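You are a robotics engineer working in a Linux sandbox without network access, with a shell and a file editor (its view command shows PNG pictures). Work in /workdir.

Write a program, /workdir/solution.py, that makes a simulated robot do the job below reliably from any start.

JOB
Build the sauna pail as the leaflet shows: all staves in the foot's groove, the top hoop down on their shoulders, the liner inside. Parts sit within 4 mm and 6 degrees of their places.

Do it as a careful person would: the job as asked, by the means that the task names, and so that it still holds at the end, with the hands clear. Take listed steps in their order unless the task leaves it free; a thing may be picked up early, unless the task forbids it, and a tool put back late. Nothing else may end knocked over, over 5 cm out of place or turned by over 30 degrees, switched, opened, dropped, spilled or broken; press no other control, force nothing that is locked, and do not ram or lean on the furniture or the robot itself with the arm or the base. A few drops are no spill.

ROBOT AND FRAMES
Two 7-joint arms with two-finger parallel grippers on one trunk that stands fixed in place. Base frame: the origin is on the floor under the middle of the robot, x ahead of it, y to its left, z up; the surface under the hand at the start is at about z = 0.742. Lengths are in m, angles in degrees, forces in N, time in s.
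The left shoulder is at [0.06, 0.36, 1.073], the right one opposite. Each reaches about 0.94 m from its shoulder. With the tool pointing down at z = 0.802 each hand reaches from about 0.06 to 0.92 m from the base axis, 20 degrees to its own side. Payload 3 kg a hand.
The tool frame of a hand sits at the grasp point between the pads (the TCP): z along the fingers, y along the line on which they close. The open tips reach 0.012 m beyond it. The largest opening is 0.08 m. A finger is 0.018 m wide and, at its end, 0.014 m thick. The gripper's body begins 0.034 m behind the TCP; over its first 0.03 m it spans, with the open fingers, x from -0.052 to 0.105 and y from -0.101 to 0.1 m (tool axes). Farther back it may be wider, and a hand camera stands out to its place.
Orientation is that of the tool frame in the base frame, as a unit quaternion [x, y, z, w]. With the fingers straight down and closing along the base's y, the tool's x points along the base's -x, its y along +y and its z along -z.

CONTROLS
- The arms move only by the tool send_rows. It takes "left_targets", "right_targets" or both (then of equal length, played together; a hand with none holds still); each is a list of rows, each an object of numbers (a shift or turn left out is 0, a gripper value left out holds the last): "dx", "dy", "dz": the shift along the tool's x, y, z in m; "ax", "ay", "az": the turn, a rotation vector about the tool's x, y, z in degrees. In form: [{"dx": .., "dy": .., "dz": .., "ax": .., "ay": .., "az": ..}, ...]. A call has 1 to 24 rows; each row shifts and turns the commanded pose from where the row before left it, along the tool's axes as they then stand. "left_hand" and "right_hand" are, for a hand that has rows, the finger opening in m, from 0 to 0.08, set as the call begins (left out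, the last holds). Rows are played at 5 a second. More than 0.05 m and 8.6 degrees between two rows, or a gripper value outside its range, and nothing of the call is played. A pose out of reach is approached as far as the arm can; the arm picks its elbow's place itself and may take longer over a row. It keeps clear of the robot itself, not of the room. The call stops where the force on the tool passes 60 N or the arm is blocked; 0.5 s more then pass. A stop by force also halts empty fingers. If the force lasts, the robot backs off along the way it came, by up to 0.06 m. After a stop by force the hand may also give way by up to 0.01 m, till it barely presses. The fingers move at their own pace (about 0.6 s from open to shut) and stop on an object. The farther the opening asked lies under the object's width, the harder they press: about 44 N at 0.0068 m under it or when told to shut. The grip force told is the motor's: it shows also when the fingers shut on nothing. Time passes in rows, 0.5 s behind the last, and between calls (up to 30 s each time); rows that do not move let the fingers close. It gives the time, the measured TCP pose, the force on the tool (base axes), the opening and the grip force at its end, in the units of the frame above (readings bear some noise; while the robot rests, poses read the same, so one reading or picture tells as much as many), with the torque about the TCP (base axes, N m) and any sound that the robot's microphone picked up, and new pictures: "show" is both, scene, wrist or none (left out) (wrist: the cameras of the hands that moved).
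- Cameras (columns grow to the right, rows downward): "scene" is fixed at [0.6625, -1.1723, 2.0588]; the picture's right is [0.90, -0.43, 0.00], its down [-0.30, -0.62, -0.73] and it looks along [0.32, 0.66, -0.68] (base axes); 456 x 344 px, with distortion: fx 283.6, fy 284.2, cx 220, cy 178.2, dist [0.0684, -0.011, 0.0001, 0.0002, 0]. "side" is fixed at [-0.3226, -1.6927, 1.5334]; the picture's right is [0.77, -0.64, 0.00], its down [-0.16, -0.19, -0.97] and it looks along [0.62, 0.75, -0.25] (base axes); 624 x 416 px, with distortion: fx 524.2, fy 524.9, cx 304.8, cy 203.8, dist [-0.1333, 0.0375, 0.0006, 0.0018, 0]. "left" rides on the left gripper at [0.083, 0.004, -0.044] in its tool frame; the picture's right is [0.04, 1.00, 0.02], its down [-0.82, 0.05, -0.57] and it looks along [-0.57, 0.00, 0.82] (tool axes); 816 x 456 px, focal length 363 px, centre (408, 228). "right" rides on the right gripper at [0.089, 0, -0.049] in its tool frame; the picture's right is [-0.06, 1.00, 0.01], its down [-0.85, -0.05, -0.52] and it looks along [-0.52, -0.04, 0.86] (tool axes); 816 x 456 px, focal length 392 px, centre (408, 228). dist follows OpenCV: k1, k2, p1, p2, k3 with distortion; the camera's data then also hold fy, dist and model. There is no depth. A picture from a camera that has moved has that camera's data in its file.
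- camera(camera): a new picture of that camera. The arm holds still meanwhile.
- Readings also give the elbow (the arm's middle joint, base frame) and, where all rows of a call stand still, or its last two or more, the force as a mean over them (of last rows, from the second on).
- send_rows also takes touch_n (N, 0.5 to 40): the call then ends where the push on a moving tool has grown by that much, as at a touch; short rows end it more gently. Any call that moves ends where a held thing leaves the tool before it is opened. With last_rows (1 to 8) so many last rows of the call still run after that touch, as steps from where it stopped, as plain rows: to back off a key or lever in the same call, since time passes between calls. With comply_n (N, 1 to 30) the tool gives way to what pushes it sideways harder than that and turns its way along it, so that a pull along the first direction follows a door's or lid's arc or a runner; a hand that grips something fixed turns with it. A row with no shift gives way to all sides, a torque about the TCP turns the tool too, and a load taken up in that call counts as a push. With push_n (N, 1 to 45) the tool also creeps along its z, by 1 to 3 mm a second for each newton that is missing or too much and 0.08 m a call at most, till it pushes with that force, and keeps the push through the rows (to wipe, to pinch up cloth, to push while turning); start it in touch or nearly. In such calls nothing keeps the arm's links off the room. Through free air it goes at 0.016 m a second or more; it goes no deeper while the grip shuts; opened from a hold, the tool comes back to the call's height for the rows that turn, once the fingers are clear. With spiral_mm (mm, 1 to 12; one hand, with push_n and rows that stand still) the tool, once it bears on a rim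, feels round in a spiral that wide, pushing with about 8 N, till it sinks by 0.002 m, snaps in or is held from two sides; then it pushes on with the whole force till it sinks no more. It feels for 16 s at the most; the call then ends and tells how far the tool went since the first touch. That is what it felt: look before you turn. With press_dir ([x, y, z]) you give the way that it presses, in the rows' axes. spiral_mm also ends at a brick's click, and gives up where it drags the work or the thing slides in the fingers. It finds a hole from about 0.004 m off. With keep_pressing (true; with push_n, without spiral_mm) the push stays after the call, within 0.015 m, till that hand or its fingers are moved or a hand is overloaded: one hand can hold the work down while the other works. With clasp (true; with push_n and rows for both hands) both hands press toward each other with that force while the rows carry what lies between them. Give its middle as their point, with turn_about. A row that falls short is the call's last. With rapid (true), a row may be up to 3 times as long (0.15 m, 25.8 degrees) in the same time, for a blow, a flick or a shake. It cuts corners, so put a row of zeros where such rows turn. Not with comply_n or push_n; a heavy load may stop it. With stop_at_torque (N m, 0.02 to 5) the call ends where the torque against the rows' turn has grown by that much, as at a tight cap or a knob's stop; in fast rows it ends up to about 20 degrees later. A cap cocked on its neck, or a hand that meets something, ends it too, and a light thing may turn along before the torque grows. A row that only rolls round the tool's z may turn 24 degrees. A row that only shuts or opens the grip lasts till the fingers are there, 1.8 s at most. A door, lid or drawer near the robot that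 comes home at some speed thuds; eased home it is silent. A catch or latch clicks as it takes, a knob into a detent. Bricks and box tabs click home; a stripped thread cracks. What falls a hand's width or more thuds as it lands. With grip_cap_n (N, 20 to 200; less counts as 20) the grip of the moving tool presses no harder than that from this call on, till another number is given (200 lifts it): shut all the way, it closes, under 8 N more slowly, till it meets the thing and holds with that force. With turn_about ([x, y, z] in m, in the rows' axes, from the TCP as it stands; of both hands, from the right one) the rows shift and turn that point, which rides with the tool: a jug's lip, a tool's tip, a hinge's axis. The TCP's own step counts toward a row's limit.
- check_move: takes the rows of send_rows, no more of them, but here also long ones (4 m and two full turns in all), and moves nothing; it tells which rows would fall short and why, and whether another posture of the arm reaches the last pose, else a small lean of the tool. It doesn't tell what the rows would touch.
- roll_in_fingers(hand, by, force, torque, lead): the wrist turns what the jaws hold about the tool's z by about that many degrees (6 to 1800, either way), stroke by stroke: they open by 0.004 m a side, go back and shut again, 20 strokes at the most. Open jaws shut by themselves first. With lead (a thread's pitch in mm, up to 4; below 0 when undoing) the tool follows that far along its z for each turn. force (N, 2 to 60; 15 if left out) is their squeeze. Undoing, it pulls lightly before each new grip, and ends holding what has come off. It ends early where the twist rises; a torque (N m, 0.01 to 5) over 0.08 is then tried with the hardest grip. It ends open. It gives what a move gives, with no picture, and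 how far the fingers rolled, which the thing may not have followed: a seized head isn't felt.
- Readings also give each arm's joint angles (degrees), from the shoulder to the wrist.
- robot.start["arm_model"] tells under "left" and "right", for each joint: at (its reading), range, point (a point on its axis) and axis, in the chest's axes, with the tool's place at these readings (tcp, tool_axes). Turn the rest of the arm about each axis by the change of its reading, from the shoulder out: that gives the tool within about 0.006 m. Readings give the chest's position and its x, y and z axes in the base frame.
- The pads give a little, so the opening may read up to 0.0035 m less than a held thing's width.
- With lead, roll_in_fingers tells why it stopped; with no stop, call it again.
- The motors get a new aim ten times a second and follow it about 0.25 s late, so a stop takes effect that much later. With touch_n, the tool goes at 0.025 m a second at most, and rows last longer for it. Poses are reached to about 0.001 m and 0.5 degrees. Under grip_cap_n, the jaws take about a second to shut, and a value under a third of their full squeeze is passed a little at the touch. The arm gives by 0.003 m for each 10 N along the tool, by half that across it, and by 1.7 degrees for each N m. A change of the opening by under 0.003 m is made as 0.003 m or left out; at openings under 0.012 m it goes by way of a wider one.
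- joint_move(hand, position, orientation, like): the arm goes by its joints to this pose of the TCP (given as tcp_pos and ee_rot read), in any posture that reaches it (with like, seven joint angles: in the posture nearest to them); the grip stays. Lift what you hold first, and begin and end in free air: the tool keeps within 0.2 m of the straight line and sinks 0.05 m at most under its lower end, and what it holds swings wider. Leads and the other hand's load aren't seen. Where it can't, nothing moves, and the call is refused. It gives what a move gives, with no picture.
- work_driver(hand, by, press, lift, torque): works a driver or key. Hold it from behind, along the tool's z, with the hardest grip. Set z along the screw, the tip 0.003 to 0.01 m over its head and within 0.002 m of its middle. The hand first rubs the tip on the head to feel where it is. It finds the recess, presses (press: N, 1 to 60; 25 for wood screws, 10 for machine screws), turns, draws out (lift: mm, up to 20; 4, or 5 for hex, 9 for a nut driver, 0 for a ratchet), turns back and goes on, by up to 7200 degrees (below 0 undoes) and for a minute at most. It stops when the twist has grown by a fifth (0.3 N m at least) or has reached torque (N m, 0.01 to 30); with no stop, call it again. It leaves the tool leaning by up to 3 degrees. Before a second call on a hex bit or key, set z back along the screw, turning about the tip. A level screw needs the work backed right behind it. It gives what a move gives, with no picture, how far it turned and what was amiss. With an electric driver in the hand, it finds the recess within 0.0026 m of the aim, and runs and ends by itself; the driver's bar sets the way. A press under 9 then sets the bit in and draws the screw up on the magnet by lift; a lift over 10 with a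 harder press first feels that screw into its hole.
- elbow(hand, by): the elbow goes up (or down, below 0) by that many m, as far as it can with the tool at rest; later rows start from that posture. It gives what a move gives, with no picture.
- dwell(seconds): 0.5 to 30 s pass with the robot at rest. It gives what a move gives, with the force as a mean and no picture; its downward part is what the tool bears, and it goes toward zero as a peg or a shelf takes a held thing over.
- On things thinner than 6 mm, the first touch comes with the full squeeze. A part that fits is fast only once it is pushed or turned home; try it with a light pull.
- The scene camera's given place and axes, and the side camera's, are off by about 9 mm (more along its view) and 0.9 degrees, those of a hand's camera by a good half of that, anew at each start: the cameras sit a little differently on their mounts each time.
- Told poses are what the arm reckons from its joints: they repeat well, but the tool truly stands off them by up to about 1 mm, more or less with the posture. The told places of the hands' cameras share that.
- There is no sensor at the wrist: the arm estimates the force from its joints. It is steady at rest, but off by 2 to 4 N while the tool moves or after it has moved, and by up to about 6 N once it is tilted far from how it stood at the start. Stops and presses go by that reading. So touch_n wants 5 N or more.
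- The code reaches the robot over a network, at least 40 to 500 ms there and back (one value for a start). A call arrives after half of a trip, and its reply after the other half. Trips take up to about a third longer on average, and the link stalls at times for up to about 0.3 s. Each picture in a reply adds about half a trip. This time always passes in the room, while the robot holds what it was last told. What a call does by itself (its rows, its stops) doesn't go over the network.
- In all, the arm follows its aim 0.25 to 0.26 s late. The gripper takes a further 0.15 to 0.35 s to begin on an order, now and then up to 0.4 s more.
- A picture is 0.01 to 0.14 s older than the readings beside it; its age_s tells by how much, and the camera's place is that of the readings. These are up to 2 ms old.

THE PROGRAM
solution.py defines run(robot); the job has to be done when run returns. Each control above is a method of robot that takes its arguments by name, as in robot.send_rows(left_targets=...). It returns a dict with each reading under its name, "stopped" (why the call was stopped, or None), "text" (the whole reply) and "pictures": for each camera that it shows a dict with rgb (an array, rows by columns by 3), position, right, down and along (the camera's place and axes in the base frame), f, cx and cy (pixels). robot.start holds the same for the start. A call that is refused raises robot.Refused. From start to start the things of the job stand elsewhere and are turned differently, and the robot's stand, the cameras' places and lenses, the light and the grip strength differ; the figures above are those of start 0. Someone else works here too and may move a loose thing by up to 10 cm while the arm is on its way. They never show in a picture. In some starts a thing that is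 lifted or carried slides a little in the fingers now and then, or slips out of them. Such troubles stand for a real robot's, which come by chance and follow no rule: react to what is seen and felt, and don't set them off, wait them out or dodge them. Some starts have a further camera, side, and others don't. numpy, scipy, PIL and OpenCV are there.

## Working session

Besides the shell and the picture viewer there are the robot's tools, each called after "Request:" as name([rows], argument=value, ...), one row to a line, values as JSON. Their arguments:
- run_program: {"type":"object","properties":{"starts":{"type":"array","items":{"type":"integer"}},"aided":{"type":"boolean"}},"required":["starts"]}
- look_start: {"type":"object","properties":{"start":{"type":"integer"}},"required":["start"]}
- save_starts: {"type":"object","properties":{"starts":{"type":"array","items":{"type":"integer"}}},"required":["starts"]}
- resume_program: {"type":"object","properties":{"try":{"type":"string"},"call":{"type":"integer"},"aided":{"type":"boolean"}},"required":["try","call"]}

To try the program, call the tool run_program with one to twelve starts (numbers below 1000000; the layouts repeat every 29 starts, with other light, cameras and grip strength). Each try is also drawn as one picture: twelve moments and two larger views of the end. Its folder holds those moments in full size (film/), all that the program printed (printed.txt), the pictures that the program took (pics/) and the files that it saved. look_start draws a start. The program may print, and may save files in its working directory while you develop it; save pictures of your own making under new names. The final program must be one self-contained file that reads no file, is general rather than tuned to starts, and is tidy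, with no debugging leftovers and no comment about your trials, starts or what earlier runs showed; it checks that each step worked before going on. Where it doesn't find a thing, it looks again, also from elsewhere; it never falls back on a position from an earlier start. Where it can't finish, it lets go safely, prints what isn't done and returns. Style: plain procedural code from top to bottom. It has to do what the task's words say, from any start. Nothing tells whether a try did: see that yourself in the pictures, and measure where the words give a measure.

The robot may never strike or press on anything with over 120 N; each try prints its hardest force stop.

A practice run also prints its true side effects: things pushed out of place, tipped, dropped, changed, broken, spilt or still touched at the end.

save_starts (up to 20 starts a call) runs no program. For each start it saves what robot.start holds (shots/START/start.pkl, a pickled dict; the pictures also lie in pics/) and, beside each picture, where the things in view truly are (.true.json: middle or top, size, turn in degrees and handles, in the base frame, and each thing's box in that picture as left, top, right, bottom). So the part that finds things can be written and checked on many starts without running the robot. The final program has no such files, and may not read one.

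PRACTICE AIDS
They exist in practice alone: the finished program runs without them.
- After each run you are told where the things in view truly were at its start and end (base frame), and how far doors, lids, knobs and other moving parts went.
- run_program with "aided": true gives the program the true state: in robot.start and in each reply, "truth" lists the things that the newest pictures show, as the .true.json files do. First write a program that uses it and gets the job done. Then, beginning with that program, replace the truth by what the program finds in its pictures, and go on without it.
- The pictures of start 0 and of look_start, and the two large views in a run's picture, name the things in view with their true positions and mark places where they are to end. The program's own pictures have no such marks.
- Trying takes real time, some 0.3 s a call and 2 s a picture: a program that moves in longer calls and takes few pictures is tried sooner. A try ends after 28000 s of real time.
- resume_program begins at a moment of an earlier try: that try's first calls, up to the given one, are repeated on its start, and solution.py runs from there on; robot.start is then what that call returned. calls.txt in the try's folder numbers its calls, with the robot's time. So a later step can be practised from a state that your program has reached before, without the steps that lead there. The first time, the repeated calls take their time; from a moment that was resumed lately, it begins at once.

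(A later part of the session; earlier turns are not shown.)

```bash
cd /workdir && sed -n 900,1340p final.py
```

```text
def aloft(job, hand, pose, height=0.0):
    """This pose within reach, at the given height or else as high as needed to pass over everything on the board."""
    lowest = apply(pose, corners_of(arm_boxes(job, hand, pose, 0.08)))[..., 2].min()
    clear = job["board"][2, 3] + TRAVEL_HEIGHT + max(0.0, pose[2, 3] - lowest - 0.025)
    return within_reach(hand, pose, max(height, clear))


def travel(job, hand, goal, opening=None):
    """Take the empty hand to above the goal, over the top of everything on the board."""
    start, end = aloft(job, hand, job["aim"][hand]), aloft(job, hand, goal, goal[2, 3])
    if job["aim"][hand][2, 3] < start[2, 3] - 0.003:
        move(job, hand, [start])
    raise_elbow(job, hand)
    return move(job, hand, [end], opening=opening) or move(job, hand, [end], opening=opening)


def park(job, hand):
    """Take the hand aside, to where its camera watches the foot."""
    place = np.array([0.45, job["board"][1, 3] + 0.42 * SIDE[hand], job["board"][2, 3] + 0.28])
    toward = job["board"][:3, 3] - place
    travel(job, hand, tool_pose(place, np.degrees(np.arctan2(toward[1], toward[0]))) @ turn("y", -25), opening=0.08)
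    unwind_shoulder(job, hand)
    job["parked"].add(hand)


def take_turn(job, hand):
    """But for a handover, only one hand is over the board at a time."""
    if OTHER[hand] not in job["parked"] and not job["held"]:
        park(job, OTHER[hand])
    job["parked"].discard(hand)


def settle(job):
    command(job, "dwell", seconds=0.5)


def snap(job, hand):
    return make_view(job, hand, job["robot"].camera(camera=hand)["pictures"][hand])


def look_at(job, hand, target, heading, slant=30, height=0.0):
    """A view of the target from a heading on the board, with the line of sight at a slant from plumb."""
    mount = job["mount"][hand]["pose"]
    lean = np.clip(slant - np.degrees(np.arccos(mount[2, 2])), -20, 20)
    pose = tool_pose((0, 0, 0), board_heading(job) + heading) @ turn("y", -lean)
    height += job["board"][2, 3] + TRAVEL_HEIGHT
    eye = raised(pose, height) @ mount
    place = target - eye[:3, 3] - eye[:3, 2] * (target[2] - eye[2, 3]) / eye[2, 2]
    take_turn(job, hand)
    travel(job, hand, shift(*place[:2], height) @ pose, opening=0.08)
    settle(job)
    return snap(job, hand)


def survey(job, hand):
    """Views of the foot and of this hand's half of the board, varied enough to calibrate its camera."""
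    views = []
    for out, depth, heading, slant, height in ((140, -20, -75, 22, 0.0), (60, -10, -35, 42, 0.02), (130, -10, 0, 25, 0.07),
                                               (300, -10, 0, 35, 0.0), (260, -20, 50, 18, 0.05), (110, -20, 90, 45, 0.0)):
        target = apply(job["board"], np.array([-SIDE[hand] * out, depth, 50]) * MM)
        views.append(look_at(job, hand, target, -SIDE[hand] * heading, slant, height))
    return views


def find_site(job):
    """Find the board and on it the foot, looking from elsewhere if need be. Gives the views that show them, or None."""
    views = [make_view(job, camera, picture) for camera, picture in job["robot"].start["pictures"].items()]
    for aside in (0.0, -0.4, 0.4, 0.0):
        board = find_board(job, views)
        job["board"] = shift(0.75, aside, BENCH_HEIGHT + 0.03) @ turn("z", -90) if board is None else board
        views = [view for hand in HANDS for view in survey(job, hand)]
        job["foot"] = None if board is None else find_foot(job, views)
        if job["foot"]:
            return views
        job["scale"] = 1.0
        for mount in job["mount"].values():
            mount["pose"] = mount["told"]
    return None


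def find_kit(job):
    """Find the foot and the loose parts. False if there is no foot to build on."""
    views = find_site(job)
    if views is None:
        return False
    job["board"] = job["foot"]["pose"]
    job["things"], job["rails"] = [job["foot"]], {"kind": "rails", "pose": job["board"]}
    for kind in 2 * list(KIT):
        if missing(job, kind):
            half_x, half_y = (230, 128) if kind == "stave" else (420, 150)
            poses = upright_poses(job, kind, job["board"] @ kit_shift(job, *BOARD_MIDDLE, 0), half_x, half_y)
            find_among(job, views, kind, [poses], FOUND)
            tell_handle(job, views)
            refine_scene(job, views)
    for hand in HANDS:
        find_fingers(job, hand, [view for view in views if view["camera"] == hand])
    return True


def nearest_hand(place):
    return min(HANDS, key=lambda hand: norm(place - shoulder(hand)))


def look_around(job, place):
    """Views of a place from four sides, so that nothing flat is edge-on in all of them."""
    sides = ((-65, 30), (0, 42), (0, 18), (65, 30))
    return line_up(job, [look_at(job, nearest_hand(place), place, heading, slant, 0.04) for heading, slant in sides])


def line_up(job, views, ignored=None):
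    """Fit the views to the known things but one, following the foot's play in its nest, and note each arm's error."""
    foot, loose = job["foot"], loose_parts(job)
    fitted = [thing for thing in job["things"] if not among(thing, [foot, ignored, *loose])]
    copies = [dict(part) for part in fitted]
    things = [foot, *copies, *(part for part in loose if part is not ignored)]
    ways = [leeway(view, 1, 0.15) for view in views] + [leeway(part, 0.5, 0.7) for part in copies]
    ways.append(leeway(foot, (0.6, 0.6, 0.01), (0.01, 0.01, 0.5), about=job["board"]))
    before = foot["pose"]
    for view in views:
        register(job, view, things)
    fit(job, views, things, ways, (4, 3, 2), [job["rails"]] + [thing for thing in job["things"] if thing is ignored])
    for part in fitted:
        part["pose"] = foot["pose"] @ inv(before) @ part["pose"]
    for view in views:
        hand, error = view["camera"], view["pose"] @ inv(view["told"])
        for poses in (job["tool"], job["aim"]):
            poses[hand] = error @ inv(job["error"][hand]) @ poses[hand]
        job["error"][hand] = error
    return views


def observe(job, hands, ignored=None):
    settle(job)
    return line_up(job, [snap(job, hand) for hand in hands], ignored)


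def search_around(job, pose, expected, least):
    """Look for all missing parts around a pose, where one may be expected. A stave that fell may have disturbed its neighbours."""
    local = inv(job["board"]) @ pose
    origin = job["board"] @ shift(*local[:2, 3], 0) @ turn("z", np.degrees(np.arctan2(local[1, 0], local[0, 0])))
    views = look_around(job, raised(origin, 0.04)[:3, 3])
    neighbours = [part for part in loose_parts(job) if part["kind"] in STAVES and difference(origin, part["pose"])[0] < 0.15]
    all_in_place(job, views, neighbours if missing(job, "stave") else ())
    for kind in KIT:
        own = expected if expected and expected["kind"] in kinds_of(kind) else None
        if missing(job, kind):
            find_among(job, views, kind, likely_poses(job, kind, origin, own is not None), least, own)
    tell_handle(job, views)


def find_missing(job, least=SURE):
    """Look for the parts that are not located, first where parts were last lost, then all over the board."""
    sweep, tried = [job["board"] @ shift(x, -0.02, 0) for x in (-0.12, 0.12, -0.36, 0.36)], []
    while any(missing(job, kind) for kind in KIT) and sweep:
        untried = [part for part in job["lost"][-4:] if not among(part, tried)]
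        if untried:
            tried.append(untried[-1])
            search_around(job, tried[-1]["pose"], dict(tried[-1]), least)
        else:
            search_around(job, sweep.pop(0), None, least)
    if not any(missing(job, kind) for kind in KIT):
        job["lost"].clear()


def settles(job, views, part):
    """Track a part that may have sunk, slid or tipped a little, more widely if need be, and give its support."""
    quality = track(job, views, part, (1.5, 1.5, 4), (2, 2, 1), middle_of(job, part["kind"]))
    for _ in range(4):
        if quality < SURE:
            quality = track(job, views, part, (3, 3, 8), (4, 4, 3), middle_of(job, part["kind"]))
    return quality


def lies_reversed(job, views, part):
    """Whether close views show a fallen stave another way round than it seemed from afar; if so, its pose is corrected."""
    if part["kind"] != "stave" or not has_fallen(part) or job["held"]:
        return False
    scene = without(job, part)
    quality = track(scene, views, dict(part), 2, 2, middle_of(job, "stave"))
    best = examine(scene, views, "stave", part["pose"])
    if difference(best["pose"], part["pose"])[1] < 90 or best["score"] < quality + 0.03:
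        return False
    part["pose"] = best["pose"]
    return True


def lose(job, part):
    job["lost"].append(part)
    job["things"] = [thing for thing in job["things"] if thing is not part]


def all_in_place(job, views, doubted=()):
    """Check the loose parts that these views show: follow one that has shifted a little, give up one that is not there."""
    gone = []
    for part in [job["held"]] if job["held"] else loose_parts(job):
        trial, scenery = dict(part), others(job, part)
        fit(job, views, [trial], [leeway(trial, 0.5, 0.2)], (4, 3, 2), scenery)
        quality, tried = support(job, views, trial, scenery)
        if tried > 40 and quality < SURE:
            if track(without(job, part), views, trial, 2, 2, middle_of(job, part["kind"])) > max(SURE, quality + 0.2):
                part["pose"] = trial["pose"]
            elif quality < STILL_THERE or among(part, doubted):
                gone.append(part)
    for part in gone:
        lose(job, part)
    return not gone


# ---------------------------------------------------------------- choosing hand and grip

def stave_seat(job, slot):
    return job["foot"]["pose"] @ turn("z", 180 - 45 * slot) @ kit_shift(job, 0, -GROOVE_RADIUS, GROOVE_FLOOR)


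def seats(job, kind, slot):
    """The poses in which a part counts as fitted."""
    if kind in STAVES:
        return [stave_seat(job, slot)]
    height, step = (GROOVE_FLOOR + SHOULDER, 45) if kind == "hoop" else (DISC_TOP, 30)
    return [job["foot"]["pose"] @ turn("z", yaw) @ kit_shift(job, 0, 0, height) for yaw in range(0, 360, step)]


def leaning_seats(job, slot):
    """For a seat just out of reach: the stave in the groove's mouth, leaning inward along its neighbour's edge."""
    mouth, away = stave_seat(job, slot) @ kit_shift(job, 0, 0, 15), np.sign(slot - 4.5) * 0.414 * (slot > 0)
    return [mouth @ turn("x", -tilt) @ turn("y", away * tilt) for tilt in (2, 3, 4, 5, 6)]


def tips_at(spot, heading, lean):
    """The tool pose, leaned about its closing line, that brings the lowest edge of the fingertips to the spot's height."""
    drop = 12 * np.cos(np.radians(lean)) + 9 * abs(np.sin(np.radians(lean)))
    return spot @ shift(0, 0, drop * MM) @ turn("z", heading) @ turn("y", 180 + lean)


def top_grips(job, part, heading, lean):
    """Staves are held by their faces, best below the shoulder, or their edges; hoop and liner by the wall: pose, width (mm), cost."""
    kind, cost = part["kind"], (lean / 20) ** 2
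    if kind == "stave":
        faces = [(tips_at(kit_shift(job, x, y, z), heading, lean), width, cost + extra + (x / 13) ** 2)
                 for y, z, width, extra in ((0, 69, 9.8, 0), (1.2, 85, 7.4, 1.2)) for x in (0, -7, 7, -13, 13, -19, 19, -24, 24)]
        edge = kit_shift(job, 0, -2.5, SHOULDER) @ turn("z", heading + 90)
        return faces + [(tips_at(edge @ shift(back * MM * np.sin(np.radians(lean)), 0, 0), 0, lean), 57, cost + 1.2 + back / 5)
                        for back in (5, 10)]
    if kind == "handle":
        return [(tips_at(kit_shift(job, 0, 1, 138), heading, lean), 6.1, cost),
                (tips_at(kit_shift(job, 0, 1, 147), heading + 90, lean), 36.4, cost + 2)]
    if kind == "hoop":
        spot, wall = kit_shift(job, 0, HOOP_RADIUS, HOOP_TOP - 10), 2.2
    else:
        spot, wall = kit_shift(job, 0, LINER_RADIUS, LINER_TOP - 13) @ turn("x", -LINER_TAPER), 4
    return [(tips_at(turn("z", yaw) @ spot, heading, lean), wall, 3 * cost) for yaw in range(0, 360, 45)]


def side_grips(job, part, heading, lean):
    """A fallen stave is held by its long edges, with the fingertips just short of its underside."""
    upper = np.sign(part["pose"][2, 1])
    spots = {z: kit_shift(job, 0, -3.9 * upper, z) @ turn("x", -90 * upper) for z in range(15, 76, 10)}
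    return [(tips_at(spot, heading + 90, lean), 57.5, ((z - 47) / 20) ** 2 + (lean / 15) ** 2) for z, spot in spots.items()]


def grips(job, part, family=top_grips, hands=HANDS):
    """Ways to hold a part: the hand, the tool's pose in the part's frame, the held width and a cost."""
    leans = (0, -8, 8, -15, 15, -20, 20, -25, 25, -30, 30, -35, 35, -42, 42, -50, 50, -58, 58)
    own, options = job["scale"] * SHAPES[part["kind"]]["cloud"], []
    for hand, heading, lean in product(hands, (0, 180), leans):
        for index, (pose, width, cost) in enumerate(family(job, part, heading, lean)):
            name = (part["kind"], hand, heading, width, lean, index)
            cost += sum(1.0 * (failed == name) + 0.5 * (failed[:4] == name[:4]) for failed in job["failed grips"])
            if distance_to_boxes(gripper_boxes(job, hand, 0.0)[6:], apply(inv(pose), own)) > 5 * MM:
                options.append({"hand": hand, "pose": pose, "width": width * MM * job["scale"], "name": name, "cost": cost})
    return options


def has_fallen(part):
    return part["kind"] in STAVES and tilt_of(part["pose"]) > FALLEN


def distance_to_boxes(boxes, points):
    """The least distance from the points to the boxes, up to 10 mm."""
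    points = points[points[:, 2] < 0.022]
    points = points[((points > boxes[:, 0].min(0) - 0.01) & (points < boxes[:, 1].max(0) + 0.01)).all(1)]
    gaps = np.maximum(np.maximum(boxes[:, None, 0] - points, points - boxes[:, None, 1]), 0)
    return np.sqrt((gaps ** 2).sum(2).min(initial=0.01 ** 2))


def surroundings(job, part):
    return np.vstack([cloud_of(job, thing) for thing in others(job, part)])


def pose_cost(job, hand, pose, opening, cloud, margin=2.5 * MM):
    """How near a tool pose and the rise from it come to the arm's limits, the cloud, the board and the leaflet."""
    if tilt_of(pose) < 115:
        return np.inf
    length, roll, bend = np.min([spare_reach(hand, raised(pose, height)) for height in (0, 0.125)], axis=0)
    if length < margin or roll < 4000 * margin or bend < 3000 * margin:
        return np.inf
    boxes = arm_boxes(job, hand, pose, opening)
    corners = apply(pose, corners_of(boxes))
    _, depths, heights = apply(inv(job["board"]), corners).transpose(2, 0, 1)
    gap = min(((0.14 - depths) * 0.88 + heights * 0.48).min(), heights[2:].min())
    if gap < margin or (heights[:2] + BOARD_THICKNESS * MM * off_board(job, corners[:2], 8)).min() < margin - 0.004:
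        return np.inf
    gap = min(gap, distance_to_boxes(boxes, apply(inv(pose), cloud)))
    if gap < margin:
        return np.inf
    stretch = max(0, 0.03 - length) * 60 + max(0, 0.006 - length) * 1000
    return stretch + max(0, 25 - roll) / 15 + max(0, 25 - bend) / 10 + max(0, 0.008 - gap) * 500


def on_board(job, pose):
    """Whether a part's pose is outside the foot."""
    return norm((pose - job["foot"]["pose"])[:2, 3]) > 0.08


def release_pose(job, part, goal):
    """The hoop is let go on the staves' tips, since no finger fits inside it farther down."""
    return raised(goal, 0.025) if part["kind"] == "hoop" and not on_board(job, goal) else goal


def grip_costs(job, options, part, poses, room, wanted=True):
    """The cost of each wanted grip (columns) with the part in each of the poses (rows)."""
    cloud, costs = surroundings(job, part), np.full((len(poses), len(options)), np.inf)
    for row, column in np.argwhere(np.broadcast_to(wanted, costs.shape)):
        grip = options[column]
        costs[row, column] = pose_cost(job, grip["hand"], poses[row] @ grip["pose"], grip["width"] + room, cloud)
    return costs


def taking_costs(job, options, part, pose):
    return grip_costs(job, options, part, [pose], FINGER_ROOM)[0] + [grip["cost"] for grip in options]


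def free_places(job, part):
    """Upright poses on the board with room to set the part down."""
    tree = cKDTree(surroundings(job, part)[:, :2])
    if part["kind"] in STAVES:
        spots, yaws = [(0, -125), (60, -125), (220, -110), (230, -20), (300, -90), (300, 0)], range(0, 360, 45)
    else:
        spots, yaws = product((250, 290), (-85, -20, 40)), (0, 22)
    spots = sorted({(side * x, y) for x, y in spots for side in (-1, 1)}, key=norm)
    poses = [job["board"] @ kit_shift(job, x, y, 0) @ turn("z", yaw) for x, y in spots for yaw in yaws]
    return [pose for pose in poses if tree.query(cloud_of(job, {**part, "pose": pose})[:, :2])[0].min() > 0.012]


def place_cost(job, part, place):
    """A stave is best stood where it would neither leave the board nor meet another stave if it toppled."""
    if part["kind"] not in STAVES or not on_board(job, place):
        return 0.0
    neighbours = [apply(inv(place), other["pose"][:3, 3]) for other in loose_parts(job) if other is not part and other["kind"] in STAVES]
    hits = any(abs(x) < 0.06 and abs(y) < 0.12 for x, y, _ in neighbours)
    return 1.5 * hits + 2.0 * off_board(job, apply(place, [(0, -0.06, 0), (0, 0.06, 0)])).any()


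def plan_route(job, parts, goals, places, giver=None):
    """The cheapest transfer of one of the parts to a goal, or to a place for a change of grip on the way; or None.

    The giver, if any, is the grip in which one hand offers the part.
    """
    options, scene = grips(job, parts[0]), job
    own = np.array([grip["cost"] for grip in options])
    if giver:
        scene = without(job, None, {"kind": "hand", "pose": parts[0]["pose"] @ giver["pose"]})
    wanted = [not giver or grip["hand"] != giver["hand"] for grip in options]
    taking = np.vstack([grip_costs(scene, options, part, [part["pose"]], FINGER_ROOM, wanted) for part in parts])
    if not goals or not np.isfinite(taking).any():
        return None
    wanted = np.array([[grip["width"] < 0.045 or on_board(job, goal) for grip in options] for goal in goals])
    fitting = grip_costs(job, options, parts[0], [release_pose(job, parts[0], goal) for goal in goals], RELEASE_ROOM, wanted)
    fitting += [[place_cost(job, parts[0], goal)] for goal in goals]
    first, second = own + taking.min(0), own + fitting.min(0)
    index = np.argmin(first + second - own)
    cost, goal = (first + second - own)[index], goals[fitting[:, index].argmin()]
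    for place in places:
        extra = STOPOVER_COST + place_cost(job, parts[0], place)
        wanted = np.minimum(first + second.min(), second + first.min()) + extra < cost
        if wanted.any():
            resting = grip_costs(job, options, parts[0], [place], FINGER_ROOM, wanted)[0]
            total = (first + resting).min() + (second + resting).min() + extra
            if total < cost:
                cost, goal, index = total, place, np.argmin(first + resting)
    return {"part": parts[taking[:, index].argmin()], "grip": options[index], "goal": goal, "cost": cost} if cost < np.inf else None


def without(job, thing, *added):
    """The job with a scene that is only imagined."""
    return {**job, "things": [other for other in job["things"] if other is not thing] + list(added)}


def offers(job, part, hand):
    """Poses between the arms in which a stave, held from its upper side, points its top up toward the other hand."""
    upper, middle = np.sign(part["pose"][2, 1]), shift(0.62, 0, job["board"][2, 3] + 0.29)
    facing = turn("z", 90 - 90 * upper * SIDE[hand]) @ kit_shift(job, 0, 0, -50)
    return [middle @ turn("z", yaw) @ turn("x", SIDE[hand] * tilt) @ facing for yaw in (0, -20, 20, -40, 40) for tilt in (45, 35, 55)]


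def plan_handover(job, part, giver, goals, places):
    """A transfer that begins with this hand lifting a fallen stave by its edges and offering it to the other; or None."""
    options, poses, plans = grips(job, part, side_grips, [giver]), offers(job, part, giver), []
    taking = taking_costs(job, options, part, part["pose"])
    costs = taking + grip_costs(job, options, part, poses, FINGER_ROOM, np.isfinite(taking))
    for index in np.argsort(costs.min(0))[:4]:
        grip, offered, cost = options[index], {**part, "pose": poses[costs[:, index].argmin()]}, costs[:, index].min()
        plan = plan_route(without(job, part, offered), [offered], goals, places, grip) if cost < np.inf else None
        if plan:
            plans.append({**plan, "part": part, "first grip": grip, "offer": offered["pose"], "cost": cost + STOPOVER_COST + plan["cost"]})
    return cheapest(plans)


def cheapest(plans):
    return min(filter(None, plans), key=lambda plan: plan["cost"], default=None)


def plan_transfer(job, parts, goals, places):
    handovers = [plan_handover(job, parts[0], giver, goals, places) for giver in HANDS if has_fallen(parts[0])]
    return cheapest([plan_route(job, parts, goals, places)] + handovers)


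def by_urgency(job, parts):
    """Groups of parts to try in turn: fallen staves, one that could hardly be taken once the pail stands, those around it."""
    fallen = [[part] for part in sorted(filter(has_fallen, parts), key=lambda part: -cloud_of(job, part)[:, 2].mean())]
    standing = [part for part in parts if not has_fallen(part)]
    built = {**job, "things": [job["foot"]] + [{"kind": kind, "pose": stave_seat(job, slot)} for kind, slot in STEPS[:8]]}
    options = grips(job, standing[0]) if standing else []
    for part in standing:
        if part["kind"] == "stave" and taking_costs(built, options, part, part["pose"]).min() > 9:
            return fallen + [[other] for other in sorted(standing, key=lambda other: difference(other["pose"], part["pose"])[0])]
    return fallen + [standing] if standing else fallen


def plan_step(job, parts, kind, slot):
    """The next transfer toward this seat; at need, one that sets aside a part that is in the way. None if there is none."""
    groups = by_urgency(job, parts)
    for goals in [seats(job, kind, slot)] + ([[seat] for seat in leaning_seats(job, slot)] if slot in (0, 1, 6, 7) else []):
        for group in groups:
            plan = plan_transfer(job, group, goals, free_places(job, group[0]))
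            if plan:
                return plan
        for blocker, part in product(loose_parts(job), parts):
            if blocker["kind"] != kind and difference(blocker["pose"], part["pose"])[0] < 0.2:
                places = [pose for pose in free_places(job, blocker) if difference(pose, part["pose"])[0] > 0.18]
```

```bash
cd /workdir && sed -n 1340,1760p final.py
```

```text
                places = [pose for pose in free_places(job, blocker) if difference(pose, part["pose"])[0] > 0.18]
                if plan_transfer(without(job, blocker), [part], goals, free_places(job, part)):
                    plan = plan_transfer(job, [blocker], places, [])
                    if plan:
                        return plan
    return None


def drag_cost(job, part, spot, direction):
    """A stave slides best lengthwise, unless its shoulder can catch on what it lies on or this was tried in vain."""
    along = direction @ part["pose"][:3, 2]
    catches = part["pose"][2, 1] > 0 and along > 0.3
    in_vain = sum(norm(spot - tried["spot"]) < 0.015 and direction @ unit(tried["way"]) > 0.9 for tried in job["drags"])
    return 5 * np.sqrt(max(0, 1 - along ** 2)) + 4 * catches + 8 * in_vain if in_vain < 2 else np.inf


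def plan_drag(job, part, height):
    """A way to slide a lying stave to where a hand fits around it, with the shut fingertips so many mm up its face; or None."""
    if abs(part["pose"][2, 1]) < 0.8:
        return None
    spot = (part["pose"] @ kit_shift(job, 0, 4.9 * np.sign(part["pose"][2, 1]), height))[:3, 3]
    cloud, options, plans = surroundings(job, part), grips(job, part, side_grips), []
    options = [grip for grip in options if grip["cost"] < 4]
    tools = [(hand, tips_at(shift(*spot), board_heading(job) + heading, lean), (lean / 15) ** 2)
             for hand, heading, lean in product(HANDS, range(0, 360, 30), (0, -15, 15, -30, 30))]
    tree, own = cKDTree(cloud), cloud_of(job, part) + 0.005 * UP
    for angle in (0, 15, 30, 60, 90, 120, 150, 165, 180, 195, 210, 240, 270, 300, 330, 345):
        direction, costs = apply(turn("z", angle), square_to(UP, part["pose"][:3, 2])), np.zeros(len(tools))
        ways = np.outer(np.arange(0, 0.25, 0.015), direction)
        touching = [np.isfinite(tree.query(own + way, distance_upper_bound=3 * MM)[0]).sum() for way in ways]
        for way, count in zip(ways, touching):
            for index in np.flatnonzero(np.isfinite(costs)):
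                hand, pose, cost = tools[index]
                costs[index] = max(costs[index], cost + pose_cost(job, hand, shift(*way) @ pose, 0.0, cloud))
            cost = costs.min() + drag_cost(job, part, spot, direction) + 15 * norm(way)
            if count > touching[0] + 3 or off_board(job, spot + way, -20) > off_board(job, spot, -20) or cost == np.inf:
                break
            cost += taking_costs(job, options, part, shift(*way) @ part["pose"]).min()
            if cost < np.inf and way.any():
                hand, pose, _ = tools[costs.argmin()]
                plans.append({"part": part, "hand": hand, "pose": pose, "spot": spot, "way": way, "cost": cost})
    return cheapest(plans)


def press_spots(job, kind):
    """Where the shut fingertips may bear on a part, in its frame. On the hoop they pass outside the staves' tips."""
    if kind in STAVES:
        return [kit_shift(job, 0, 2, STAVE_TOP if kind == "stave" else HANDLE_TOP) @ turn("z", yaw) for yaw in range(0, 180, 30)]
    return [turn("z", yaw) @ kit_shift(job, 0, 68.8, HOOP_TOP) @ shift(0, 0.014, 0) for yaw in range(0, 360, 45)]


def plan_press(job, part, seat):
    """A hand and its pose on the seated part, at a spot where the part now stands high, that spot's offset and name; or None."""
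    best, limit, cloud = None, np.inf, surroundings(job, part)
    for index, spot in enumerate(press_spots(job, part["kind"])):
        offset = (part["pose"] @ spot - seat @ spot)[:3, 3]
        for hand, heading, lean in product(HANDS, (0, 180), (0, -8, 8, -15, 15, -22, 22, -30, 30, -38, 38)):
            pose, cost = tips_at(seat @ spot, heading, lean), (lean / 30) ** 2 - offset[2] / MM
            name = ("press", part["kind"], hand, heading, index)
            cost += 2 * job["failed grips"].count(name)
            if cost < limit:
                cost += 0.5 * pose_cost(job, hand, raised(pose, 0.008), 0.0, cloud)
            if cost < limit:
                best, limit = (hand, pose, offset, name), cost
    return best


# ---------------------------------------------------------------- moving a part

def misfit(job, part, seat):
    """How far a part is from a seat: the offset of its middle (m), its greatest rise (m) and its angle (degrees)."""
    offset = inv(seat) @ part["pose"]
    shape = SHAPES[part["kind"]]
    points = job["scale"] * np.vstack([shape["middle"], *shape["corners"]])
    moved = apply(offset, points) - points
    return moved[0], moved[:, 2].max(), tilt_of(offset) if part["kind"] == "liner" else difference(seat, part["pose"])[1]


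def nearest_seat(job, part, slot):
    return max(seats(job, part["kind"], slot), key=lambda seat: seat[:3, 0] @ part["pose"][:3, 0])


def occupant(job, kind, slot):
    """The part that has entered this seat, even if it is not fully down, or None."""
    for part in job["things"]:
        if part["kind"] == kind:
            offset, high, angle = misfit(job, part, nearest_seat(job, part, slot))
            if norm(offset[:2]) < 0.008 and angle < 12 and -0.005 < high < {"hoop": 0.03, "liner": 0.05}.get(kind, 0.024):
                return part
    return None


def loose_parts(job):
    fitted = [job["foot"]] + [occupant(job, *step) for step in STEPS]
    return [thing for thing in job["things"] if not among(thing, fitted)]


def take_hold(job, part, grip):
    """Grip the part, looking twice on the way whether it is still there."""
    hand, grasp = grip["hand"], part["pose"] @ grip["pose"]
    take_turn(job, hand)
    travel(job, hand, drawn_back(grasp, 0.08), opening=grip["width"] + FINGER_ROOM)
    views = observe(job, [hand], job["held"])
    if not all_in_place(job, views) or not move(job, hand, [drawn_back(grasp, way) for way in (0.08, 0.045)], step=0.025):
        return False
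    views += observe(job, [hand], job["held"])
    if not all_in_place(job, views[1:]) or lies_reversed(job, views, part):
        return False
    room = (0.7, 0.7) if has_fallen(part) else ((0.7, 0.7, 0.3), (0.1, 0.1, 0.7))
    fit(job, views, [part], [leeway(part, *room)], (4, 3, 2), others(job, part))
    if support(job, views, part, others(job, part))[0] < SURE:
        track(job, views, part, (8, 3, 0.7), (0.3, 0.3, 5))
    planned, grasp = grasp, part["pose"] @ grip["pose"]
    if difference(planned, grasp)[0] > (0.008 if job["held"] else 0.003):
        return False
    move(job, hand, [drawn_back(grasp, 0.04), grasp], step=0.005, touch_n=8)
    if difference(job["tool"][hand], grasp)[0] < 0.004:
        hold = inv(job["tool"][hand]) @ part["pose"]
        hold[1, 3] = inv(grip["pose"])[1, 3]
        if abs(set_fingers(job, hand, 0.0) - grip["width"]) < 0.004 and holding(job, hand):
            job["held"], part["hold"] = part, hold
            return True
    lose(job, part)
    return False


def let_go(job, grip):
    hand = grip["hand"]
    if job["held"] or job["reply"][hand + "_grip_force"] > 5:
        set_fingers(job, hand, max(grip["width"], job["reply"][hand + "_gripper_width"]) + RELEASE_ROOM)
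    draw_back(job, hand)


def hand_over(job, plan):
    """Offer the held stave and let the other hand take it. Whichever hand is left empty goes aside."""
    part, giver = plan["part"], plan["first grip"]["hand"]
    if not (carry(job, giver, part, plan["offer"]) and bear(job, giver, part, [plan["offer"] @ inv(part["hold"])])
            and see_held(job, giver, part)):
        return False
    taken = take_hold(job, part, plan["grip"])
    grip = plan["first grip"] if taken else plan["grip"]
    set_fingers(job, grip["hand"], grip["width"] + FINGER_ROOM)
    move(job, grip["hand"], [job["aim"][grip["hand"]] @ shift(0, 0, -0.08)], step=0.01)
    park(job, grip["hand"])
    return taken


def holding(job, hand):
    """Whether there is something between this hand's shut fingers."""
    return job["reply"][hand + "_gripper_width"] > 0.001


def bear(job, hand, part, goals, **options):
    """Move with a part in the fingers. False if the move did not end as planned."""
    arrived = move(job, hand, goals, **options)
    part["pose"] = job["tool"][hand] @ part["hold"]
    return arrived and holding(job, hand)


def track_held(job, views, part, tool):
    """Find a part in the fingers of this tool, in which it may have slid down and turned, and give its support."""
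    depth, twist = (0.034, 0.4) if part["kind"] in STAVES else (0.013, 1.0)
    part["pose"], scene = tool @ part["hold"], without(job, part)
    quality = track(scene, views, part, (2.5, 0.6, 2.5), (1.5, 3, twist), inv(part["hold"]))
    for attempt, slide in product(range(3), np.arange(0, depth, 0.003)):
        if attempt == 0 or quality < SURE:
            trial = {**part, "pose": drawn_back(tool, -slide) @ part["hold"]}
            score = track(scene, views, trial, (3, 0.6, 3), (3 + 3 * attempt, 7, twist), inv(trial["pose"]) @ tool)
            if score > quality + 0.03:
                quality, part["pose"] = score, trial["pose"]
    return quality


def see_held(job, hand, part):
    """Measure how the part sits in the fingers now."""
    views = observe(job, HANDS, part)
    tool = views[HANDS.index(hand)]["pose"]
    quality = track_held(job, views, part, tool)
    if quality > STILL_THERE:
        part["hold"] = inv(tool) @ part["pose"]
    return quality > STILL_THERE and holding(job, hand)


def carry(job, hand, part, goal):
    """Lift the part over all that is on the way, and bring it above the goal."""
    start, end = job["aim"][hand], goal @ inv(part["hold"])
    cloud, way = surroundings(job, part), np.linspace(part["pose"][:2, 3], goal[:2, 3], 30)
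    below = cKDTree(way).query(cloud[:, :2])[0] < (0.06 if part["kind"] in STAVES and not has_fallen(part) else 0.2)
    hang = max(start[2, 3] - cloud_of(job, part)[:, 2].min(), end[2, 3] - goal[2, 3])
    height = max(cloud[below, 2].max(initial=0) + hang + 0.03, aloft(job, hand, start)[2, 3], aloft(job, hand, end)[2, 3])
    lift = [raised(start, 0.09)] if height > start[2, 3] + 0.09 else []
    return bear(job, hand, part, lift + [within_reach(hand, start, height), within_reach(hand, end, height)])


def release_cost(job, hand, part, goal):
    """The cost of letting the part go at the goal, held as it now is."""
    opening = job["reply"][hand + "_gripper_width"] + RELEASE_ROOM
    return pose_cost(job, hand, release_pose(job, part, goal) @ inv(part["hold"]), opening, surroundings(job, part), 0.3 * MM)


def centre(job, hand, part, goal):
    """The liner has play in the pail: ease it off the floor and bring it to the middle."""
    lift = 0.0015
    for _ in range(4):
        offset = goal[:2, :2] @ misfit(job, part, goal)[0][:2]
        if norm(offset) > 0.0006:
            bear(job, hand, part, [shift(*-0.8 * offset, lift) @ job["aim"][hand]], loaded=True)
            lift = 0.0


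def put_in(job, hand, part, goal):
    """Bring the part to the mouth of its seat, a little aside of what it has to pass, and feel it down."""
    far = job["foot"]["pose"][:3, 1]
    aside, mouth, enough = {"hoop": (0.01 * far, 0.033, 0.021), "liner": (-0.005 * far, 0.095, 0.004)}.get(
        part["kind"], (-0.005 * goal[:3, 1], 0.032, 0.004))
    if on_board(job, goal):
        aside, mouth, enough = 0 * far, 0.02, 0.004
    close = on_board(job, goal) and np.less(difference(part["pose"], goal), (0.04, 20)).all()
    if not ((close or carry(job, hand, part, shift(*aside) @ goal)) and see_held(job, hand, part)):
        return False
    if release_cost(job, hand, part, goal) == np.inf:
        return False
    if close:
        mouth = np.clip(part["pose"][2, 3] - goal[2, 3], 0.008, mouth)
    for nudge in ((0, 0), (0, 1.3), (0, -1.3), (1.3, 0.5), (-1.3, 0.5), (0, 2.6), (0, -2.6)):
        above = shift(*aside) @ raised(goal, mouth) @ inv(part["hold"])
        if job["aim"][hand][2, 3] > above[2, 3] + 0.03:
            bear(job, hand, part, [raised(above, min(0.085, job["aim"][hand][2, 3] - above[2, 3]))], step=0.02)
        if not bear(job, hand, part, [above], step=0.005, touch_n=8) or not see_held(job, hand, part):
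            return False
        seat = goal @ shift(nudge[0] * MM, nudge[1] * MM, 0) @ inv(part["hold"])
        bear(job, hand, part, [raised(seat, mouth - 0.002)], step=0.002, degrees=1.0)
        if bear(job, hand, part, [raised(seat, 0.005)], step=0.003, touch_n=7, loaded=True):
            bear(job, hand, part, [raised(seat, -0.005)], step=0.001, touch_n=6, loaded=True)
        if not holding(job, hand):
            return False
        if part["pose"][2, 3] - goal[2, 3] < enough:
            if part["kind"] == "liner":
                centre(job, hand, part, goal)
            return True
        bear(job, hand, part, [raised(seat, mouth)], step=0.01)
    return False


def draw_back(job, hand):
    if job["aim"][hand][2, 3] < aloft(job, hand, job["aim"][hand])[2, 3] - 0.03:
        move(job, hand, [drawn_back(job["aim"][hand], 0.04)], step=0.01)
        move(job, hand, [aloft(job, hand, job["aim"][hand])])


def see_at_rest(job, part):
    """See where a part has come to rest that the hand has just left."""
    if settles(job, observe(job, HANDS, part), part) < FOUND:
        lose(job, part)


def put_down(job, hand, part, origin):
    """Bring a part that could not be fitted back to its place or to a free one; failing that, lower it till it touches."""
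    place = min([origin] + free_places(job, part),
                key=lambda pose: release_cost(job, hand, part, pose) + STOPOVER_COST * (pose is not origin))
    if not put_in(job, hand, part, place) and holding(job, hand):
        lowest = within_reach(hand, job["aim"][hand], job["board"][2, 3] + 0.015)
        bear(job, hand, part, [lowest], step=0.004, touch_n=7, loaded=True)


def lift_out(job, hand, part):
    """Lift the part off its place. False if the grip goes slack or closes further, as it does when the part slides."""
    width = job["reply"][hand + "_gripper_width"]
    lifted = bear(job, hand, part, [drawn_back(job["aim"][hand], 0.03)], step=0.01)
    closed = width - job["reply"][hand + "_gripper_width"]
    return lifted and job["reply"][hand + "_grip_force"] > 5 and closed < max(0.08 * width, 0.0005)


def transfer(job, plan):
    """Carry out a plan. Whatever happens, the hands end empty and high, and the part seen or noted as lost."""
    part, grip, origin = plan["part"], plan.get("first grip", plan["grip"]), plan["part"]["pose"]
    part["presses"] = 0
    going = take_hold(job, part, grip) and lift_out(job, grip["hand"], part)
    if going and "offer" in plan:
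        going = hand_over(job, plan)
        grip = plan["grip"] if going else grip
    if not (going and put_in(job, grip["hand"], part, plan["goal"])):
        job["failed grips"].append(grip["name"])
        if job["held"] and holding(job, grip["hand"]):
            put_down(job, grip["hand"], part, origin)
    let_go(job, grip)
    if job["held"]:
        job["held"] = None
        see_at_rest(job, part)


def approach(job, hand, pose):
    """Bring the shut fingertips to just above a pose."""
    take_turn(job, hand)
    travel(job, hand, pose, opening=0.0)
    move(job, hand, [raised(pose, 0.02)], step=0.025)
    return observe(job, [hand])


def drag(job, plan):
    """Slide a lying stave along the planned way, but only so far that the fingertips stay on it should it catch."""
    hand, part, way = plan["hand"], plan["part"], plan["way"] * min(1, 0.035 / norm(plan["way"]))
    views = approach(job, hand, plan["pose"])
    if all_in_place(job, views) and not lies_reversed(job, views, part):
        job["drags"].append(plan)
        move(job, hand, [raised(plan["pose"], -0.008)], step=0.002, touch_n=7, loaded=True)
        start = job["aim"][hand]
        move(job, hand, 3 * [start] + [shift(*way) @ start], step=0.004, push_n=9, touch_n=22, loaded=True)
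        part["pose"] = shift(*(job["tool"][hand] - start)[:2, 3], 0) @ part["pose"]
        lose(job, part)
    draw_back(job, hand)


def press_down(job, part, seat):
    """Press once with shut fingers where the part stands high, harder with each try."""
    part["presses"] = part.get("presses", 0) + 1
    plan = plan_press(job, part, seat)
    if plan is None:
        return
    hand, seated, offset, name = plan
    force = min(40, 12 + 3 * part["presses"])
    if part["kind"] == "hoop" and offset[2] > 0.009:
        # Until the hoop is flush with the staves' tips, the fingers can stand squarely on it.
        seated, offset = shift(*0.006 * unit((seat - seated)[:2, 3]), 0.006) @ seated, offset - 0.006 * UP
    start = shift(*offset) @ raised(seated, 0.004)
    approach(job, hand, start)
    if move(job, hand, [start], step=0.004, touch_n=10):
        move(job, hand, [seated, raised(seated, -0.001 - 0.0003 * force)], step=0.001, touch_n=force, loaded=True)
    else:
        job["failed grips"].append(name)
    draw_back(job, hand)
    see_at_rest(job, part)


# ---------------------------------------------------------------- the job

def is_fitted(job, kind, slot):
    """Whether the seat is filled. A corner that stands a little high is worth a few presses, but not many."""
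    part = occupant(job, kind, slot)
    if part is None:
        return False
    offset, high, angle = misfit(job, part, nearest_seat(job, part, slot))
    allowed = (0.0018 if kind == "hoop" else 0.003) + 0.0002 * part.get("presses", 0)
    return norm(offset) < (0.0028 if kind == "liner" else 0.0035) and angle < 5 and high < allowed


def open_steps(job):
    return [step for step in STEPS if not is_fitted(job, *step)]


def inspect(job):
    """Measure all fitted parts again, from all sides."""
    views = look_around(job, raised(job["foot"]["pose"], 0.07)[:3, 3])
    all_in_place(job, views)
    for step in STEPS:
        part = occupant(job, *step)
        if part and track(job, views, part, (0.7, 0.7, 2), (1, 1, 0.5), middle_of(job, part["kind"])) < STILL_THERE:
            lose(job, part)


def work_on(job, kind, slot):
    """Do the next thing toward filling this seat. False if there is no way to."""
    part = occupant(job, kind, slot)
    if part and part.get("presses", 0) < {"hoop": 12, "liner": 0}.get(kind, 3):
        press_down(job, part, nearest_seat(job, part, slot))
        return True
    parts = [part] if part else [loose for loose in loose_parts(job) if loose["kind"] == kind]
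    plan = plan_step(job, parts, kind, slot)
    if plan:
        transfer(job, plan)
        return True
    for height in (50, 25, 75):
        plan = cheapest(plan_drag(job, part, height) for part in filter(has_fallen, parts))
        if plan:
            drag(job, plan)
            return True
    return False


def build(job):
    """Follow the leaflet, inspecting the pail before the hoop goes on, before the liner goes in, and at the end."""
    inspected, stuck = set(), 0
    find_missing(job)
    for _ in range(80):
        steps, losses = open_steps(job), len(job["lost"])
        if len(steps) in {0, 1, 2} - inspected:
            inspected.add(len(steps))
            inspect(job)
        elif not steps or stuck > 2:
            return
        elif work_on(job, *steps[0]):
            inspected.discard(0)
            if steps[0][0] != "hoop" and occupant(job, *steps[0]) and not is_fitted(job, *steps[0]):
                inspect(job)
        else:
            stuck += 1
            inspect(job)
            find_missing(job, FOUND)
        if len(job["lost"]) > losses:
            find_missing(job)


def run(robot):
    job = {"robot": robot, "tool": {}, "mount": {}, "parked": set(), "scale": 1.0, "failed grips": [], "drags": [], "lost": [], "held": None,
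           "error": {hand: np.eye(4) for hand in HANDS}, "fingers": {hand: np.eye(4) for hand in HANDS},
           "random": np.random.default_rng(0)}
    note_reply(job, robot.start)
    job["aim"] = dict(job["tool"])
    if not find_kit(job):
        print("Nothing is done: the pail's foot was not found.")
        return
    build(job)
    for hand in sorted(set(HANDS) - job["parked"]):
        park(job, hand)
    left = [kind if slot is None else f"{kind} in slot {slot}" for kind, slot in open_steps(job)]
    print("Not fitted: " + ", ".join(left) if left else "The pail is built.")
```

```bash
cd /workdir && awk 'length>125 {print NR": "length": "$0}' final.py; cat ed.py; ls runs | tail -30; ls runs/023_start2 runs/023_start2/pics | head -40
```

```text
327: 135:         "pads": make_shape([[(9 * MM, side * y * MM, z * MM), along, (1, 0, 0), (0, 0, 1)] for side in (-1, 1) for y, z, along in pad],
560: 139:                     for item, pose, sign in ((thing, thing["pose"], 1), (view, view["pose"], -1), (job["mount"][view["camera"]], eye, -1)):
663: 132:     poses = np.concatenate([of_right_colour(job, views, kind, poses[first:first + 20000]) for first in range(0, len(poses), 20000)])
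706: 126:         whole = [view for view in views if view["camera"] == hand and project(job, view, cloud_of(job, foot))[1].mean() > 0.7]
770: 126:         drift = best_nearby(job, [view], shown, drift, share * leeway(view, 1, 0.15)["spread"], view["pose"], 0.6 * tolerance)
816: 129:     return pose_grid(origin, half, half, 5 if kind == "stave" else 8, [raised(pose, z * MM) for pose in resting for z in levels])
890: 126:     ways = [leeway(thing, 2, (2, 2, 2) if thing["kind"] in ("hoop", "liner") else (0.05, 0.05, 2)) for thing in job["things"]]
1038: 131:     """Look for all missing parts around a pose, where one may be expected. A stave that fell may have disturbed its neighbours."""
1136: 134:     """Staves are held by their faces, best below the shoulder, or their edges; hoop and liner by the wall: pose, width (mm), cost."""
1140: 129:                  for y, z, width, extra in ((0, 69, 9.8, 0), (1.2, 85, 7.4, 1.2)) for x in (0, -7, 7, -13, 13, -19, 19, -24, 24)]
1142: 127:         return faces + [(tips_at(edge @ shift(back * MM * np.sin(np.radians(lean)), 0, 0), 0, lean), 57, cost + 1.2 + back / 5)
1249: 137:     neighbours = [apply(inv(place), other["pose"][:3, 3]) for other in loose_parts(job) if other is not part and other["kind"] in STAVES]
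1281: 132:     return {"part": parts[taking[:, index].argmin()], "grip": options[index], "goal": goal, "cost": cost} if cost < np.inf else None
1293: 134:     return [middle @ turn("z", yaw) @ turn("x", SIDE[hand] * tilt) @ facing for yaw in (0, -20, 20, -40, 40) for tilt in (45, 35, 55)]
1305: 139:             plans.append({**plan, "part": part, "first grip": grip, "offer": offered["pose"], "cost": cost + STOPOVER_COST + plan["cost"]})
1319: 126:     """Groups of parts to try in turn: fallen staves, one that could hardly be taken once the pail stands, those around it."""
1326: 129:             return fallen + [[other] for other in sorted(standing, key=lambda other: difference(other["pose"], part["pose"])[0])]
1357: 128:     """A way to slide a lying stave to where a hand fits around it, with the shut fingertips so many mm up its face; or None."""
1387: 129:         return [kit_shift(job, 0, 2, STAVE_TOP if kind == "stave" else HANDLE_TOP) @ turn("z", yaw) for yaw in range(0, 180, 30)]
1392: 129:     """A hand and its pose on the seated part, at a spot where the part now stands high, that spot's offset and name; or None."""
1537: 126:     return pose_cost(job, hand, release_pose(job, part, goal) @ inv(part["hold"]), opening, surroundings(job, part), 0.3 * MM)
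1743: 141:     job = {"robot": robot, "tool": {}, "mount": {}, "parked": set(), "scale": 1.0, "failed grips": [], "drags": [], "lost": [], "held": None,
import re
def sub(f,*pairs):
    f='/workdir/dev/'+f+'.py'; s=open(f).read()
    for a,b in zip(pairs[::2],pairs[1::2]):
        assert a in s,(f,a)
        s=s.replace(a,b)
    open(f,'w').write(s)
def fn(f,name,new):
    f='/workdir/dev/'+f+'.py'; s=open(f).read()
    a=s.index('def %s('%name); m=re.compile(r'\n\n+(?=\S)|\n*\Z').search(s,a)
    open(f,'w').write(s[:a]+new.strip('\n')+s[m.start():] if new else s[:a]+s[m.end():])
017_start7
017_start8
018_start3
019_start11
020_start29
020_start32
020_start33
020_start35
020_start37
020_start40
020_start43
020_start45
021_start29
021_start40
021_start45
022_start29
022_start30
022_start31
022_start38
022_start39
022_start41
022_start46
022_start47
023_start2
023_start29
023_start46
023_start47
023_start7
023_start9
024_start47
runs/023_start2:
calls.txt
film
film.png
log.txt
pics
printed.txt
rec.pkl
solution.py

runs/023_start2/pics:
000_left.json
000_left.png
000_right.json
000_right.png
000_scene.json
000_scene.png
000_side.json
000_side.png
005_right.json
005_right.png
009_right.json
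009_right.png
012_right.json
012_right.png
016_right.json
016_right.png
020_right.json
020_right.png
023_right.json
023_right.png
029_left.json
029_left.png
033_left.json
033_left.png
036_left.json
036_left.png
040_left.json
040_left.png
044_left.json
```

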